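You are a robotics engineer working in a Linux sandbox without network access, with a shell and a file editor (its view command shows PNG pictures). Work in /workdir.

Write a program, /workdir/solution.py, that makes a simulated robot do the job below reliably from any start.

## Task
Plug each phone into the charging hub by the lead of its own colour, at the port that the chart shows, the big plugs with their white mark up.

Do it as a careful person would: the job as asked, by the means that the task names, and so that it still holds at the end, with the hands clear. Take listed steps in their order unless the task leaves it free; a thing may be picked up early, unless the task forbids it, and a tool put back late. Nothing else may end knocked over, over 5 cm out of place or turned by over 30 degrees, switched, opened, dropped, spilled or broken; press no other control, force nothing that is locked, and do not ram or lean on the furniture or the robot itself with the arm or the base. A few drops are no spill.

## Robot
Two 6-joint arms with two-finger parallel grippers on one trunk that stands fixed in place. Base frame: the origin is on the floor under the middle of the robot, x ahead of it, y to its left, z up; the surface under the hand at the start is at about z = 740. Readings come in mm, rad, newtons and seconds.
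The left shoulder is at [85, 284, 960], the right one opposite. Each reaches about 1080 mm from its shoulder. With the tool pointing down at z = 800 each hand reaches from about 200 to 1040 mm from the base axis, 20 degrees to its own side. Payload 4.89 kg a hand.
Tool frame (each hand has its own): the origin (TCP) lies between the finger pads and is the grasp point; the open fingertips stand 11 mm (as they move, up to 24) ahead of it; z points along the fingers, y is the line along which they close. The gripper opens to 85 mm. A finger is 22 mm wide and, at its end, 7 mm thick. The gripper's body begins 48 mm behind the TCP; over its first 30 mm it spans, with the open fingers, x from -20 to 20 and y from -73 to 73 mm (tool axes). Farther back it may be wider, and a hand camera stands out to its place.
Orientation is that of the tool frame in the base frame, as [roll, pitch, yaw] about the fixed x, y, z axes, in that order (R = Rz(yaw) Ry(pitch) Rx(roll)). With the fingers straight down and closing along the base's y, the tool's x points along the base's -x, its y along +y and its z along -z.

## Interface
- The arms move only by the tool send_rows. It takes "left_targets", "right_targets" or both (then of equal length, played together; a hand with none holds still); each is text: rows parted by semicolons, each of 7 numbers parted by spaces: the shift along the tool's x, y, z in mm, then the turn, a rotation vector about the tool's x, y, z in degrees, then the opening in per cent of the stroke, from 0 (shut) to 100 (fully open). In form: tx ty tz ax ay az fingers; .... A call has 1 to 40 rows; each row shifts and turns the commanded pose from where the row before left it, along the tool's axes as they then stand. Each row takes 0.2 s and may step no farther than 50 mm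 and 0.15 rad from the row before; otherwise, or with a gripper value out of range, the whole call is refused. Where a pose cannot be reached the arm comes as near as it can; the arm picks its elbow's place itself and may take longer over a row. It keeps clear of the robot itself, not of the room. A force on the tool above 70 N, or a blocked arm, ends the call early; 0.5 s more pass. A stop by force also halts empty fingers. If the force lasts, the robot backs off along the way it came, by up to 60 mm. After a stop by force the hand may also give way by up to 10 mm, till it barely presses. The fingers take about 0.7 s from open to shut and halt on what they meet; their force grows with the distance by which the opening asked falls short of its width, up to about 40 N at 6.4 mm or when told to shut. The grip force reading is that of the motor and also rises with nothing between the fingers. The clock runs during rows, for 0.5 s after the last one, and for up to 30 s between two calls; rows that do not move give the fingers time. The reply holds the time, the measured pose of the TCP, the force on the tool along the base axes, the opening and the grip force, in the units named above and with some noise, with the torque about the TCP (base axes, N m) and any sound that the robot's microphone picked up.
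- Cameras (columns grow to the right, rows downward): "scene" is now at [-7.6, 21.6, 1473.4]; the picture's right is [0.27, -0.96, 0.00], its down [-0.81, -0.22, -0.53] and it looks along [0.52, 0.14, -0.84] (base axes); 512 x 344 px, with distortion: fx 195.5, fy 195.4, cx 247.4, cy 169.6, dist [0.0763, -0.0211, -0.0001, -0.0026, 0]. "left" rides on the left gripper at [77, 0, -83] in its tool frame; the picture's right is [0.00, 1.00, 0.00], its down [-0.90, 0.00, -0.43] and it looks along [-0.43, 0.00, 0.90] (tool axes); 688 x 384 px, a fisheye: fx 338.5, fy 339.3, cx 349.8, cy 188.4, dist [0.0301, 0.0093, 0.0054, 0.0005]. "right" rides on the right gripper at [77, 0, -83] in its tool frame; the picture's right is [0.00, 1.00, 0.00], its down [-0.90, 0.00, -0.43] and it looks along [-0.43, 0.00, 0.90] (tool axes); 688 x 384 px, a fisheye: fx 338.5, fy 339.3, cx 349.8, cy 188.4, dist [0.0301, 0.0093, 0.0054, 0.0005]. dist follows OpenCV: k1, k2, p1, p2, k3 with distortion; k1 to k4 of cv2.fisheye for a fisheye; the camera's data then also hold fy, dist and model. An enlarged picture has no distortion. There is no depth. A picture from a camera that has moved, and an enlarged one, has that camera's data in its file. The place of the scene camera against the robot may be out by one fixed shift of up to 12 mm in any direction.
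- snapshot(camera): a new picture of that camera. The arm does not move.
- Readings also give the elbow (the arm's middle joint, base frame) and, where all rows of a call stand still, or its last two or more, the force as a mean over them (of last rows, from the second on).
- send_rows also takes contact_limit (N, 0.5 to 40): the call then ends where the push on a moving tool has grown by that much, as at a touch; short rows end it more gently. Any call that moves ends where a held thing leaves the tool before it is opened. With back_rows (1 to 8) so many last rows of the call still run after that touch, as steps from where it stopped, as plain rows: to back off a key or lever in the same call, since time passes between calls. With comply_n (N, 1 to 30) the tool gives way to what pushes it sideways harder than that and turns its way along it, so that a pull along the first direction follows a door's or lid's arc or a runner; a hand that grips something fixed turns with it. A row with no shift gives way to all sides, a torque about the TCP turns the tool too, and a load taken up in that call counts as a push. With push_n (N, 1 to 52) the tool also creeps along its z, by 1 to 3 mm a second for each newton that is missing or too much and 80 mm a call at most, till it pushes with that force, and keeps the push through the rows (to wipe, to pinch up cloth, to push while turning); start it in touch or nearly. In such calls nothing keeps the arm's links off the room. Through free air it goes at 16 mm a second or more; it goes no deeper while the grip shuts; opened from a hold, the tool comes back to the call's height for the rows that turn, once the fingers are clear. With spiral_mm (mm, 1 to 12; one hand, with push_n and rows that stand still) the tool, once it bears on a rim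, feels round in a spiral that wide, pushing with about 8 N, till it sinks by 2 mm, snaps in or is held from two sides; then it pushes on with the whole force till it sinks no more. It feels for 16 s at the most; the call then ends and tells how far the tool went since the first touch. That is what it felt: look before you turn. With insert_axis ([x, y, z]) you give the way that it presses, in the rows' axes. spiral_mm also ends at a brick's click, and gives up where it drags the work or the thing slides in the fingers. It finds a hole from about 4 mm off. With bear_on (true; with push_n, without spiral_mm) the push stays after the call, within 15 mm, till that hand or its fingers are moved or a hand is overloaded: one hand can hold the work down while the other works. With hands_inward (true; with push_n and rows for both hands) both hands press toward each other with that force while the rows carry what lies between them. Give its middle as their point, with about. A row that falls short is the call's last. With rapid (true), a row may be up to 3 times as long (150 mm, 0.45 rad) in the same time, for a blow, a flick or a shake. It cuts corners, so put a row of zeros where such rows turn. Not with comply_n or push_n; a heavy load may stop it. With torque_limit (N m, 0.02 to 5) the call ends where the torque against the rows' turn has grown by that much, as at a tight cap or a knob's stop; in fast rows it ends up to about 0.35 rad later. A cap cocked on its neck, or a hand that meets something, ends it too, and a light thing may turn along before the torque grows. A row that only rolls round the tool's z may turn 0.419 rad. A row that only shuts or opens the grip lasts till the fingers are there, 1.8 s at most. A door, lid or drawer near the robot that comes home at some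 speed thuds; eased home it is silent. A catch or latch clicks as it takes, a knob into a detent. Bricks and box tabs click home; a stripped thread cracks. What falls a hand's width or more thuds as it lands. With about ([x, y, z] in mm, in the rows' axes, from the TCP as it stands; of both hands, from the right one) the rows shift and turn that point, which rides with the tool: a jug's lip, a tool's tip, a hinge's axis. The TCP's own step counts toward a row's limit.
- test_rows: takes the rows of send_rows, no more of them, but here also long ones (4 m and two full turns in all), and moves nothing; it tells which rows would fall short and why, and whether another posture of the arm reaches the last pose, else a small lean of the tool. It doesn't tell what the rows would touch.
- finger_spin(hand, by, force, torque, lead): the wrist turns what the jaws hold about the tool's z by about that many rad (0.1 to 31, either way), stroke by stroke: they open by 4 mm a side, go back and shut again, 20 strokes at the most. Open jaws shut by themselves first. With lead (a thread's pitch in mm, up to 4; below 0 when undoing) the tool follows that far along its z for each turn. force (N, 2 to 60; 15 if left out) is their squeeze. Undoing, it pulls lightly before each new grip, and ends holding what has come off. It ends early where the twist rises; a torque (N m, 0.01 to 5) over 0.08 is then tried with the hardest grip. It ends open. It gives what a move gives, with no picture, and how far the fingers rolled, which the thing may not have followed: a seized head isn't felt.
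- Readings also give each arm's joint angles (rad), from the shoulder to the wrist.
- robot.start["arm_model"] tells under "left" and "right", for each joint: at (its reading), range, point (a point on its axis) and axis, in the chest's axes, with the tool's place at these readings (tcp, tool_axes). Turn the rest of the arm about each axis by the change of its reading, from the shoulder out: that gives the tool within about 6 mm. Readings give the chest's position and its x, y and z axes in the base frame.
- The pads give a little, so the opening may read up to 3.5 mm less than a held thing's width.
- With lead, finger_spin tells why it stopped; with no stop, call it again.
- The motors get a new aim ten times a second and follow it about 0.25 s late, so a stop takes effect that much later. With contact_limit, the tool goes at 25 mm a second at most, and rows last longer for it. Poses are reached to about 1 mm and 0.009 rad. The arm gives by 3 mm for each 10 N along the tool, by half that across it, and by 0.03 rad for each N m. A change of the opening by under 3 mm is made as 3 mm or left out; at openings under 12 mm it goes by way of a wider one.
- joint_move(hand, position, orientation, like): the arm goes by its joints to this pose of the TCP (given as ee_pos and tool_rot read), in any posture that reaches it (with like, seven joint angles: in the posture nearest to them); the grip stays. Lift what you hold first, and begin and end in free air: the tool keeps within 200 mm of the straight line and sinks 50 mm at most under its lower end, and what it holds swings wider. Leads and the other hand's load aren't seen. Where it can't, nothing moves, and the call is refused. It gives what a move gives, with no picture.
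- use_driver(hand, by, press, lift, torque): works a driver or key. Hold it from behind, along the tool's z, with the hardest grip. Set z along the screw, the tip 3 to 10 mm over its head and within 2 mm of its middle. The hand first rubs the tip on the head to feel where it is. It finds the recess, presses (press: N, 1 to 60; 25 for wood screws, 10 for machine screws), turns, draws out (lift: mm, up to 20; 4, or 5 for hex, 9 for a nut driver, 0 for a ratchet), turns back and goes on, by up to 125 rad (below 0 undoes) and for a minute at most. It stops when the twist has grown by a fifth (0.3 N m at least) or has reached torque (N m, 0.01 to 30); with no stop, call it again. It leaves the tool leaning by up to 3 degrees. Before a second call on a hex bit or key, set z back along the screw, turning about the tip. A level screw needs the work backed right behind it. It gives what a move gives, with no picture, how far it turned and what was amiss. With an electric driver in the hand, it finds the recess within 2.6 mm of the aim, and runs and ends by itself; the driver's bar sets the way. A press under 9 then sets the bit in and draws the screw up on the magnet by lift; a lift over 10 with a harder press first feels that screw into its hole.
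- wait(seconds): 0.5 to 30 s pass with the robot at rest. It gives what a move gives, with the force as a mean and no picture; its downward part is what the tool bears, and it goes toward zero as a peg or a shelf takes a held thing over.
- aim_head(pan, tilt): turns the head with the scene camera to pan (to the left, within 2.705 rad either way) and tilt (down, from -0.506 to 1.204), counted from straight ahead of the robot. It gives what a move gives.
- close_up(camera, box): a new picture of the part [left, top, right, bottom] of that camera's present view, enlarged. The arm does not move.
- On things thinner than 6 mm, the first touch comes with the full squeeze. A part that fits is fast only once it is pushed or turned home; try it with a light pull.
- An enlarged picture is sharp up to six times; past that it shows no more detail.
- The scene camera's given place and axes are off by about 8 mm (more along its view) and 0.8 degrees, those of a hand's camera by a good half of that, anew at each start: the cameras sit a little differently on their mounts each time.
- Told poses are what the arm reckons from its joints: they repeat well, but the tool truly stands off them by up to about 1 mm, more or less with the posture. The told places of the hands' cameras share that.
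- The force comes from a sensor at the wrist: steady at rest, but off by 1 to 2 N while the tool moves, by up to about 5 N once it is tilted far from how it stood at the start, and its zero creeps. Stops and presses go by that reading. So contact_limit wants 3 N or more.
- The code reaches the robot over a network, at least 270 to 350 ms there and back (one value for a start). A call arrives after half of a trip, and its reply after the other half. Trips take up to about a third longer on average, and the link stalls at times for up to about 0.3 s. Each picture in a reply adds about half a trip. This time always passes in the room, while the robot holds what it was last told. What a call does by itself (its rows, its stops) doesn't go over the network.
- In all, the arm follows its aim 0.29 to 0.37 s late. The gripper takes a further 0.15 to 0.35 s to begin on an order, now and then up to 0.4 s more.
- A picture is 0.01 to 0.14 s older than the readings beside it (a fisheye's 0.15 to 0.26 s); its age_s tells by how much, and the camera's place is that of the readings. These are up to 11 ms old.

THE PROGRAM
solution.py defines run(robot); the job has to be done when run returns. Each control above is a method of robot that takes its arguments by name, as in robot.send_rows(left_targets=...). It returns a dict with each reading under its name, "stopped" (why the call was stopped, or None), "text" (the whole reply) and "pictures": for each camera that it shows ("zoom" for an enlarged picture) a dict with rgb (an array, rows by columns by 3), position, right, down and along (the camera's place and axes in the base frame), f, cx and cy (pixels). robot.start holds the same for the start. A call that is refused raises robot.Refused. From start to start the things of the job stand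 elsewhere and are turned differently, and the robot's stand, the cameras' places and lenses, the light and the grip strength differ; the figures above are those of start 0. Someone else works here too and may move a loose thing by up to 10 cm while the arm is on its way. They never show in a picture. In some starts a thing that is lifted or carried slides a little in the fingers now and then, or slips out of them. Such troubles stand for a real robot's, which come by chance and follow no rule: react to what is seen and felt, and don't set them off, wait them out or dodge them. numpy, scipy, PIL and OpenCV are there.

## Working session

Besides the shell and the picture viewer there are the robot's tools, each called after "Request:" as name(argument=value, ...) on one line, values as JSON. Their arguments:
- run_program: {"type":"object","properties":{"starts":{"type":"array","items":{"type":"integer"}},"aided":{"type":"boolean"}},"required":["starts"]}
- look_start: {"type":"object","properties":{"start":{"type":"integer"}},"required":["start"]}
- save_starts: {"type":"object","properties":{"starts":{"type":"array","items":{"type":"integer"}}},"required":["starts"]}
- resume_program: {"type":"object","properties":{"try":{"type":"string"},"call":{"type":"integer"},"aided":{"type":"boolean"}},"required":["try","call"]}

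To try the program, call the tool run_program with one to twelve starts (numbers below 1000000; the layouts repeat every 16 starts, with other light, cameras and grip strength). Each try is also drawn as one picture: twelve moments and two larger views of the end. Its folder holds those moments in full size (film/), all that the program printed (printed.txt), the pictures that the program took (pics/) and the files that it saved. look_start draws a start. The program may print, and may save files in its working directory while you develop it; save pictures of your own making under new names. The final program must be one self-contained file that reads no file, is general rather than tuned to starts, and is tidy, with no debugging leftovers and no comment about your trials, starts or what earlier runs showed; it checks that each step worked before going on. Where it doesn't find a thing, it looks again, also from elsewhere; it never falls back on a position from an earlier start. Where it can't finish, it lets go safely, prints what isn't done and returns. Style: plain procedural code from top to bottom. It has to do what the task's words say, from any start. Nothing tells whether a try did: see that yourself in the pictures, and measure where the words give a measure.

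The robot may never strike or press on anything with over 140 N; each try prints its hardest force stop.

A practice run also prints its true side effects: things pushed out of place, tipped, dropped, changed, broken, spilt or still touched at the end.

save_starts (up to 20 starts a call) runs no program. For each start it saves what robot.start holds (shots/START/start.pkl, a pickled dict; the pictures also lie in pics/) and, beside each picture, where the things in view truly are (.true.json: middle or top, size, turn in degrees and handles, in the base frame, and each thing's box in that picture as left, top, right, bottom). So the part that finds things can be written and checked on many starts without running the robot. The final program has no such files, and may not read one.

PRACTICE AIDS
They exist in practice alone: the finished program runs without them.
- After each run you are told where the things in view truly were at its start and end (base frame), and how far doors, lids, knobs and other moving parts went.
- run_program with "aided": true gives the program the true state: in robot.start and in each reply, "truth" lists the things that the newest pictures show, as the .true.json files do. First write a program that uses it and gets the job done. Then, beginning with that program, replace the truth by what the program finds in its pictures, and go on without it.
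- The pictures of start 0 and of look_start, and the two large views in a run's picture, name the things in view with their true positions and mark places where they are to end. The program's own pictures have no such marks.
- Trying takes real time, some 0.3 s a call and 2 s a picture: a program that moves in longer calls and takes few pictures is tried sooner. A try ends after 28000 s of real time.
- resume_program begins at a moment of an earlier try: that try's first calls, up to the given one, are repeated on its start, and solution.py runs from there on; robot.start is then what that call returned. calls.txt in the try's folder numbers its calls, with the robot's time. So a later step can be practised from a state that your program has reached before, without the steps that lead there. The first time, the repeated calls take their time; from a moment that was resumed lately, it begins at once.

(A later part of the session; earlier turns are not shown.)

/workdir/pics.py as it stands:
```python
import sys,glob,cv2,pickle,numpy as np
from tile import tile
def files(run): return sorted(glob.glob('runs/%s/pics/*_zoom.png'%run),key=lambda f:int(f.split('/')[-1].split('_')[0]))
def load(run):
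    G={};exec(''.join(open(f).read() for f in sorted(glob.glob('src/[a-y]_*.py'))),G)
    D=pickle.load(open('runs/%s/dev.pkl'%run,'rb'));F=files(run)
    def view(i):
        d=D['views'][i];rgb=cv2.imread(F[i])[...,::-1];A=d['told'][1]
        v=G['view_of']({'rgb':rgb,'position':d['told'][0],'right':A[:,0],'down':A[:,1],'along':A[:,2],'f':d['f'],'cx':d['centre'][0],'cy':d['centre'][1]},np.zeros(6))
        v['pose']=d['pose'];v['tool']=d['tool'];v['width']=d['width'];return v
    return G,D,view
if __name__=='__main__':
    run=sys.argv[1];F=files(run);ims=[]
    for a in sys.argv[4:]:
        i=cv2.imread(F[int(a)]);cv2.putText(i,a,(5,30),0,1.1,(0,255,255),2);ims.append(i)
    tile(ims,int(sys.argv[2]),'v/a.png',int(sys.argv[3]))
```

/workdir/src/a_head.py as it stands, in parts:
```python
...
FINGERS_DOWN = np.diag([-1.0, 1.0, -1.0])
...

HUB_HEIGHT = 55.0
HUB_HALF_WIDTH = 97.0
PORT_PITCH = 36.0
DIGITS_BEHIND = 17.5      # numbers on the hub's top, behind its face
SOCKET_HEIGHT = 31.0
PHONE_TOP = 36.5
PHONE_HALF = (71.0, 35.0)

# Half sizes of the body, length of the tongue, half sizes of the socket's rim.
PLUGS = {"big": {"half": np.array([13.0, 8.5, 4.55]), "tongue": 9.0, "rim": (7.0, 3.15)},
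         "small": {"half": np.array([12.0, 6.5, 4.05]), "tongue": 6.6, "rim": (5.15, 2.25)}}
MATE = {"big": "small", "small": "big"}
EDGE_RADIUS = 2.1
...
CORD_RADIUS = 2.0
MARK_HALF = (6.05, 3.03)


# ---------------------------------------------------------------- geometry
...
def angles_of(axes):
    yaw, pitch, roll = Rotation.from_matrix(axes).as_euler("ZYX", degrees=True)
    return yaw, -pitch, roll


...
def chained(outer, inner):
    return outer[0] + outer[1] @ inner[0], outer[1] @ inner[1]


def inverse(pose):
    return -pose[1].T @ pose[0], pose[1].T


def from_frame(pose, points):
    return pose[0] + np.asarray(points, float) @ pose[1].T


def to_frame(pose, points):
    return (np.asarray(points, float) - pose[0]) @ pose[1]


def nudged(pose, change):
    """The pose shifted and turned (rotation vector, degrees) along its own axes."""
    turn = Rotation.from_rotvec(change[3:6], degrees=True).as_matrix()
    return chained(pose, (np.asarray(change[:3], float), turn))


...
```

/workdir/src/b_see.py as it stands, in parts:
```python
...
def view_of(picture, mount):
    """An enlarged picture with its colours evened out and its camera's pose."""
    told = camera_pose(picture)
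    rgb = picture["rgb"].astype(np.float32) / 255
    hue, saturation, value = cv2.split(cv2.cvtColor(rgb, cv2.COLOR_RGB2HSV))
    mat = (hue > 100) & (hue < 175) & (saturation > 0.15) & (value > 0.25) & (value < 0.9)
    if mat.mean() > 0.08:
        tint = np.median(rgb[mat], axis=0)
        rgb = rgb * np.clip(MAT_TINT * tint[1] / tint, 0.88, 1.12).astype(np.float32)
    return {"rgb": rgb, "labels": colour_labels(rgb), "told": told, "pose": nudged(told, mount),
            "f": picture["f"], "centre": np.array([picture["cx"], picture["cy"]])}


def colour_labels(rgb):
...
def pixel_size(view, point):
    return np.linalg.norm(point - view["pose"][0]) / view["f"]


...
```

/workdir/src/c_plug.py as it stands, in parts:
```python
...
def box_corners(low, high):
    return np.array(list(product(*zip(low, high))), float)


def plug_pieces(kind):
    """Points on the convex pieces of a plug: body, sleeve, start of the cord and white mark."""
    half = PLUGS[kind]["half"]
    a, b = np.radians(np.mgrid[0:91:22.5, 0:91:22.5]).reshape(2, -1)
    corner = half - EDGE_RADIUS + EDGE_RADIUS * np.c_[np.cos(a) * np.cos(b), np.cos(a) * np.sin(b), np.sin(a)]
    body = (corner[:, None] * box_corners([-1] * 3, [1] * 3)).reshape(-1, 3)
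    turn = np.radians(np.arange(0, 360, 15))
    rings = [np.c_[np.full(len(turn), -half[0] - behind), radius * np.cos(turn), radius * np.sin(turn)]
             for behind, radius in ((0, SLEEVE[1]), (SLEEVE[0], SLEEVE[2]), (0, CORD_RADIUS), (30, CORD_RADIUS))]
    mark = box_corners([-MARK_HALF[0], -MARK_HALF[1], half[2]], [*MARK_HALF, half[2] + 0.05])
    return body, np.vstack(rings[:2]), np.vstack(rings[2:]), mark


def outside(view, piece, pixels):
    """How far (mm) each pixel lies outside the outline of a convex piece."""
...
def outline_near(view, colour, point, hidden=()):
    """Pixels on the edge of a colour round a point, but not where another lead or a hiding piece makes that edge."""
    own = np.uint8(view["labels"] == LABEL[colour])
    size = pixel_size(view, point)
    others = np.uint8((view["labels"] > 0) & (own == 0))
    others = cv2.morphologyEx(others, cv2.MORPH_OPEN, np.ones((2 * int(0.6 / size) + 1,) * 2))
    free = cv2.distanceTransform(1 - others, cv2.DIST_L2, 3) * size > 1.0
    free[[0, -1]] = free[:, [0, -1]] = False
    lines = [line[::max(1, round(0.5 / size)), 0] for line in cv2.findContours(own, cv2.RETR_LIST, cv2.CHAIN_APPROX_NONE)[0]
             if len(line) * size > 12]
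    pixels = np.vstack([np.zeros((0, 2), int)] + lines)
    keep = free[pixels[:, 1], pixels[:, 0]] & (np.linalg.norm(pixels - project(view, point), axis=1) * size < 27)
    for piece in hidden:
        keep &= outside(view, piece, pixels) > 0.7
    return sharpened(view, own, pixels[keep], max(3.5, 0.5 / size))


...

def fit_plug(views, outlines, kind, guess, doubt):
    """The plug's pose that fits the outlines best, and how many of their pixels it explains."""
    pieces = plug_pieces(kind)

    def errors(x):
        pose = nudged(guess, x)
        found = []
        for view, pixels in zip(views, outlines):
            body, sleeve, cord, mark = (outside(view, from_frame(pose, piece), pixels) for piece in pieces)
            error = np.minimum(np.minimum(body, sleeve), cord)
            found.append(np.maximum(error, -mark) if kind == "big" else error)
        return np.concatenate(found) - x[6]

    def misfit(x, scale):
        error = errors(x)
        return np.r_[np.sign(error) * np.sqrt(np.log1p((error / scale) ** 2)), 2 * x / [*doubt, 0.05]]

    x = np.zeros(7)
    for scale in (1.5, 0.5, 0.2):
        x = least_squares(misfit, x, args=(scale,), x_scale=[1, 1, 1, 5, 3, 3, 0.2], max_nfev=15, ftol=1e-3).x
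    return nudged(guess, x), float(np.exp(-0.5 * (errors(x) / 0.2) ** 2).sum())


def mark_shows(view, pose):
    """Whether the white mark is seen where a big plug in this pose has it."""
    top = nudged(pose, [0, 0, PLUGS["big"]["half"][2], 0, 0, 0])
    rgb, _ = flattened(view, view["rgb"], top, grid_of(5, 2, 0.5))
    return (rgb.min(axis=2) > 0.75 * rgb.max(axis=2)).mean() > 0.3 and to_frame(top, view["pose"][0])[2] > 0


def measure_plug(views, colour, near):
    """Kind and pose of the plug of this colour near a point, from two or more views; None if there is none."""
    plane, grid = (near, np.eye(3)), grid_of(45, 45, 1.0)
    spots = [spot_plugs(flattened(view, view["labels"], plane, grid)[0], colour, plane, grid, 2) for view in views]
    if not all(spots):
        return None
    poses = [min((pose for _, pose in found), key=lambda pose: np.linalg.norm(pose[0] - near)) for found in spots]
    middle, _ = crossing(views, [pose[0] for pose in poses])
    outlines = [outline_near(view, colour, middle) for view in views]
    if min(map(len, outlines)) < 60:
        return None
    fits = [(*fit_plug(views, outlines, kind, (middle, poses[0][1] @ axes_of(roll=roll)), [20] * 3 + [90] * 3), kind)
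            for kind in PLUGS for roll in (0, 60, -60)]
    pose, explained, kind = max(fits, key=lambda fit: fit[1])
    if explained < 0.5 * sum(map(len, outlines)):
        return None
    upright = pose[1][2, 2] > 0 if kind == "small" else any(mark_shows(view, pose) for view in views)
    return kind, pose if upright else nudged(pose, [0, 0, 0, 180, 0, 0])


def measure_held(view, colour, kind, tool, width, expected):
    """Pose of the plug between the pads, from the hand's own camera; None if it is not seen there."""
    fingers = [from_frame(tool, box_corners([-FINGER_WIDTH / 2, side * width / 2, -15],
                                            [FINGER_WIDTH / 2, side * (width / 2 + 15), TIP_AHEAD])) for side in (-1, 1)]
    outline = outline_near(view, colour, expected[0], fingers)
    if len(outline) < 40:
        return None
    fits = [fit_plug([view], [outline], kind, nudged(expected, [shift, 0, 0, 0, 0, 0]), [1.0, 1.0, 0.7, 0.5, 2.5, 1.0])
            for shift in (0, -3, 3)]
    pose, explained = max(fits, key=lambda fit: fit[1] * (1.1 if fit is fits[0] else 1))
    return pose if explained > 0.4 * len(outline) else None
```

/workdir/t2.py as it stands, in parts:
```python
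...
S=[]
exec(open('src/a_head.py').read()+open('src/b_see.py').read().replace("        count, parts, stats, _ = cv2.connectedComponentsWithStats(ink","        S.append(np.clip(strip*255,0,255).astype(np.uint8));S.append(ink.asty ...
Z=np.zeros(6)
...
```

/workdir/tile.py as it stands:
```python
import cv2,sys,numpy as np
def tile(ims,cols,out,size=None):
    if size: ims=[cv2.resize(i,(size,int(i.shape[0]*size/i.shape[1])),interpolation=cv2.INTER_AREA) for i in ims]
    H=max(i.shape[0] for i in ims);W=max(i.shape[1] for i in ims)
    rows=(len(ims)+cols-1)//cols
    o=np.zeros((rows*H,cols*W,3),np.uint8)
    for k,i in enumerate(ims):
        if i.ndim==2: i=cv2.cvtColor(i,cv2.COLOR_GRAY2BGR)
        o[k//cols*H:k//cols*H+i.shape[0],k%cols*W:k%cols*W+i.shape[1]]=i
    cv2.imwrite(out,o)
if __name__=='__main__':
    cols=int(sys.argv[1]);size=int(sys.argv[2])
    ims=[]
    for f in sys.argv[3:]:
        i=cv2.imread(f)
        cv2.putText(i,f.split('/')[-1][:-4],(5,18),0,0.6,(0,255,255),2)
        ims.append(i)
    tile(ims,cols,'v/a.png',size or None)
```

View /workdir/v/a.png

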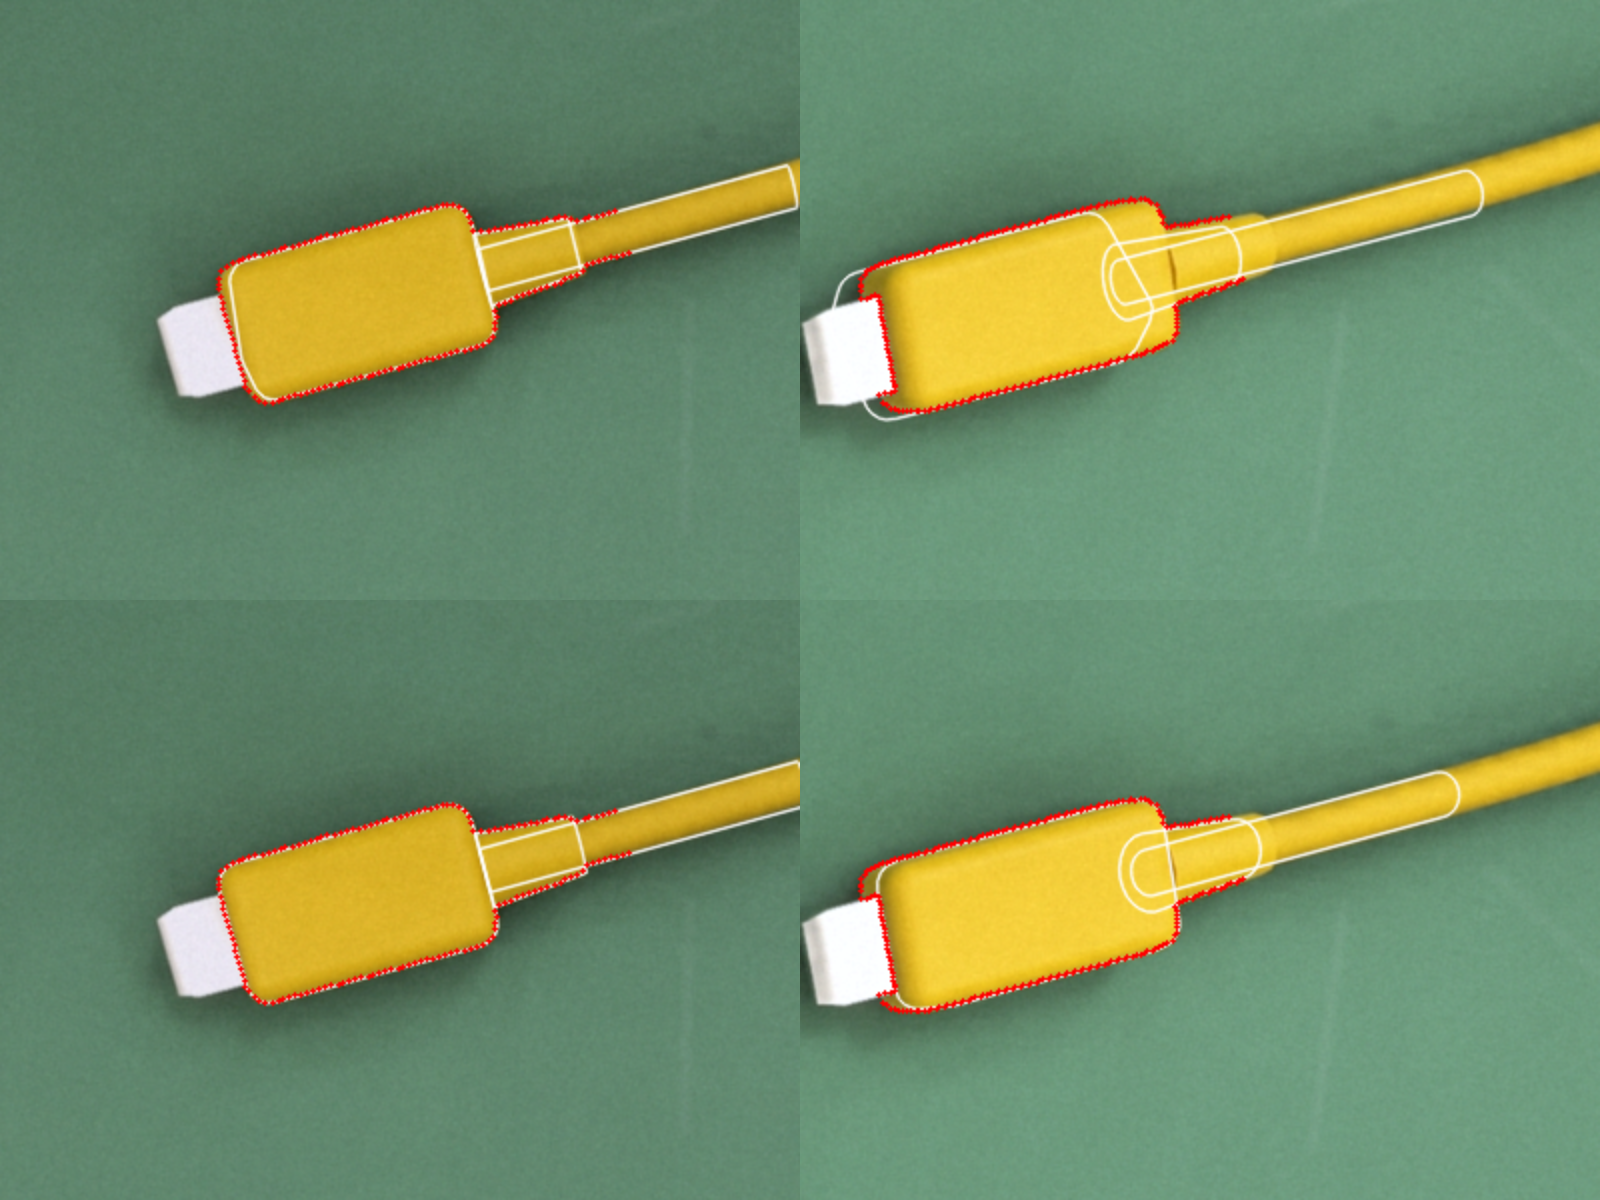

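```bash
cd /workdir && python3 - <<'E'
s=open('src/a_head.py').read()
s=s.replace('''# Half sizes of the body, length of the tongue, half sizes of the socket's rim.
PLUGS = {"big": {"half": np.array([13.0, 8.5, 4.55]), "tongue": 9.0, "rim": (7.0, 3.15)},
         "small": {"half": np.array([12.0, 6.5, 4.05]), "tongue": 6.6, "rim": (5.15, 2.25)}}
''','''# Half sizes of the body, length of the tongue, half sizes of the tongue and of the socket's rim.
PLUGS = {"big": {"half": np.array([13.0, 8.5, 4.55]), "tongue": 9.0, "blade": (6.0, 2.2), "rim": (7.0, 3.15)},
         "small": {"half": np.array([12.0, 6.5, 4.05]), "tongue": 6.6, "blade": (4.15, 1.3), "rim": (5.15, 2.25)}}
''').replace("HUB_HEIGHT = 55.0","HUB_HEIGHT = 56.3").replace("SOCKET_HEIGHT = 31.0","SOCKET_HEIGHT = 32.3").replace("PHONE_TOP = 36.5","PHONE_TOP = 37.8").replace("HUB_HALF_WIDTH = 97.0\n","")
open('src/a_head.py','w').write(s)
s=open('src/b_see.py').read()
s=s.replace('''"labels": colour_labels(rgb), "told"''','''"labels": colour_labels(rgb), "mat": np.uint8(mat), "told"''')
s=s.replace('''(saturation > 0.15) & (value > 0.25) & (value < 0.9)''','''(saturation > 0.12) & (value > 0.12)''')
open('src/b_see.py','w').write(s)
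s=open('src/c_plug.py').read()
s=s.replace('''body, sleeve, start of the cord and white mark."""''','''body, sleeve, start of the cord, white mark and tongue."""''')
s=s.replace('''    return body, np.vstack(rings[:2]), np.vstack(rings[2:]), mark
''','''    blade = np.array(PLUGS[kind]["blade"])
    tongue = box_corners([half[0], *-blade], [half[0] + PLUGS[kind]["tongue"], *blade])
    return body, np.vstack(rings[:2]), np.vstack(rings[2:]), mark, tongue
''')
a=s.index('def fit_plug');b=s.index('def mark_shows')
s=s[:a]+'''def outline_errors(view, pixels, kind, pieces, pose):
    """How far (mm) the pixels lie outside the coloured part of a plug in this pose."""
    body, sleeve, cord, mark, tongue = (from_frame(pose, piece) for piece in pieces)
    errors = np.min([outside(view, piece, pixels) for piece in (body, sleeve, cord)], axis=0)
    if kind == "big":
        errors = np.maximum(errors, -outside(view, mark, pixels))
    if to_frame(pose, view["pose"][0])[0] > PLUGS[kind]["half"][0]:
        errors = np.maximum(errors, -outside(view, tongue, pixels))
    return errors


def fit_plug(views, outlines, kind, guess, doubt):
    """The plug's pose that fits the outlines best, and how much of them (mm) it explains.

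    The doubt tells how far the pose may be from the guess. Each view may be out by a little shift of its own.
    """
    pieces = plug_pieces(kind)
    sizes = [pixel_size(view, guess[0]) for view in views]
    doubt = np.r_[doubt, 0.08, [0.3] * 2 * len(views)]

    def errors(x):
        pose = nudged(guess, x)
        shifts = x[7:].reshape(-1, 2) * (len(views) > 1)
        return np.concatenate([outline_errors(view, pixels + shift / size, kind, pieces, pose)
                               for view, pixels, shift, size in zip(views, outlines, shifts, sizes)]) - x[6]

    def misfit(x, scale):
        error = errors(x)
        return np.r_[np.sign(error) * np.sqrt(np.log1p((error / scale) ** 2)), 2.5 * x / doubt]

    x = np.zeros(len(doubt))
    for scale in (1.5, 0.5, 0.2):
        x = least_squares(misfit, x, args=(scale,), x_scale=np.minimum(doubt, 5), max_nfev=15, ftol=1e-3).x
    return nudged(guess, x), OUTLINE_STEP * float(np.exp(-0.5 * (errors(x) / 0.15) ** 2).sum())


'''+s[b:]
s=s.replace("round(0.5 / size)","round(OUTLINE_STEP / size)")
s=s.replace("    if explained < 0.5 * sum(map(len, outlines)):","    if explained < 30 * len(views):")
s=s.replace('''    fits = [fit_plug([view], [outline], kind, nudged(expected, [shift, 0, 0, 0, 0, 0]), [1.0, 1.0, 0.7, 0.5, 2.5, 1.0])
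            for shift in (0, -3, 3)]
    pose, explained = max(fits, key=lambda fit: fit[1] * (1.1 if fit is fits[0] else 1))
    return pose if explained > 0.4 * len(outline) else None
''','''    fits = [fit_plug([view], [outline], kind, nudged(expected, [shift, 0, 0, 0, 0, 0]), [1.2, 1.2, 0.9, 1.0, 3.0, 1.5])
            for shift in (0, -3, 3)]
    pose, explained = max(fits, key=lambda fit: fit[1] * (1.1 if fit is fits[0] else 1))
    return pose if explained > 22 else None
''')
open('src/c_plug.py','w').write(s)
s=open('src/a_head.py').read()
s=s.replace("MARK_HALF = (6.05, 3.03)\n","MARK_HALF = (6.05, 3.03)\nOUTLINE_STEP = 0.5\n")
open('src/a_head.py','w').write(s)
E
cat > t5.py <<'E'
from pics import *
import time
G,D,view=load('008_start1');globals().update({k:v for k,v in G.items() if not k.startswith('__')})
np.set_printoptions(precision=2,suppress=True,linewidth=170)
row=D['row']
f0=G['fit_plug'];E=[]
def f(*a):
    r=f0(*a);E.append(round(r[1]));return r
G['fit_plug']=f
for i,c,p in ((22,'yellow',(-130,-289)),(31,'yellow',(-125,-333)),(38,'purple',(-80,-240)),(47,'purple',(-72,-150)),(56,'orange',(-112,-92)),(65,'orange',(-69,-11)),(75,'red',(-55,125)),(84,'red',(-74,33)),(92,'blue',(-137,203)),(102,'blue',(-130,166))):
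    V=[view(i),view(i+1),view(i+2),view(i+3)];E.clear();t=time.time()
    k,q=measure_plug(V[:2],c,from_frame(row,[*p,3]))
    s='%s %s %s %s %s %.1f'%(c,k,to_frame(row,q[0]),np.array(angles_of(q[1])),E,time.time()-t);E.clear()
    if i!=31:
        h=measure_held(V[2],c,k,V[2]['tool'],V[2]['width'],q);s+=' hover %s %s'%(to_frame(row,h[0]),E);E.clear()
        if i!=84:
            e=chained(V[3]['tool'],(np.array([-2,0,21.]),FINGERS_DOWN))
            h=measure_held(V[3],c,k,V[3]['tool'],V[3]['width'],e);h=chained(inverse(V[3]['tool']),h);s+=' held %s %.1f %s'%(h[0],angles_of(FINGERS_DOWN@h[1])[1],E)
    print(s)
E
python3 t5.py
```

```text
yellow big [-129.98 -289.3     3.37] [0.48 0.39 0.03] [299, 299, 299, 46, 39, 47] 1.0 hover [-129.71 -288.33    3.92] [142, 142, 140] held [-1.7   0.89 20.45] -0.0 [87, 88, 83]
yellow small [-125.88 -333.24    2.71] [-74.14  -0.29   0.03] [48, 84, 80, 160, 160, 160] 1.3
purple small [ -79.65 -240.78    2.52] [-3.47  0.41 -0.1 ] [78, 71, 78, 146, 141, 146] 1.0 hover [ -79.27 -240.03    2.81] [95, 95, 94] held [-2.35  0.99 20.92] -0.1 [46, 46, 46]
purple big [ -71.72 -150.7     3.12] [4.08 0.43 0.04] [235, 235, 235, 42, 33, 42] 0.8 hover [ -71.71 -150.04    3.44] [139, 139, 137] held [-1.77  1.08 20.6 ] 0.2 [87, 88, 83]
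orange small [-113.03  -91.95    2.5 ] [-21.69   0.27  -0.32] [73, 72, 73, 134, 122, 134] 1.0 hover [-112.34  -91.29    2.88] [95, 95, 94] held [-1.75  1.24 21.1 ] 0.1 [47, 47, 47]
orange big [-68.73 -10.48   3.95] [31.9   0.04 -0.13] [213, 213, 213, 27, 27, 31] 0.9 hover [-69.    -9.99   3.97] [136, 136, 135] held [-2.37  1.29 20.34] 0.7 [87, 89, 84]
red big [-55.09 124.84   1.13] [-11.53  -0.13   0.29] [299, 299, 299, 58, 58, 45] 1.0 hover [-55.27 124.44   1.22] [141, 140, 140] held [-1.72 -0.67 21.42] -0.7 [89, 87, 89]
red small [-73.76  33.56   0.24] [4.78 0.25 1.01] [46, 47, 44, 173, 173, 168] 1.5 hover [-73.56  33.38   0.46] [95, 95, 94]
blue small [-137.05  202.78    2.73] [8.71 0.19 0.64] [77, 70, 77, 151, 142, 151] 0.9 hover [-136.78  203.57    3.04] [93, 94, 93] held [-2.32  0.8  20.86] 0.2 [46, 46, 46]
blue big [-130.43  166.71    1.32] [81.67 -2.92  0.33] [304, 304, 304, 56, 57, 47] 1.1 hover [-130.46  166.94    1.8 ] [140, 140, 138] held [-2.02 -0.6  21.21] 0.7 [93, 92, 93]
```

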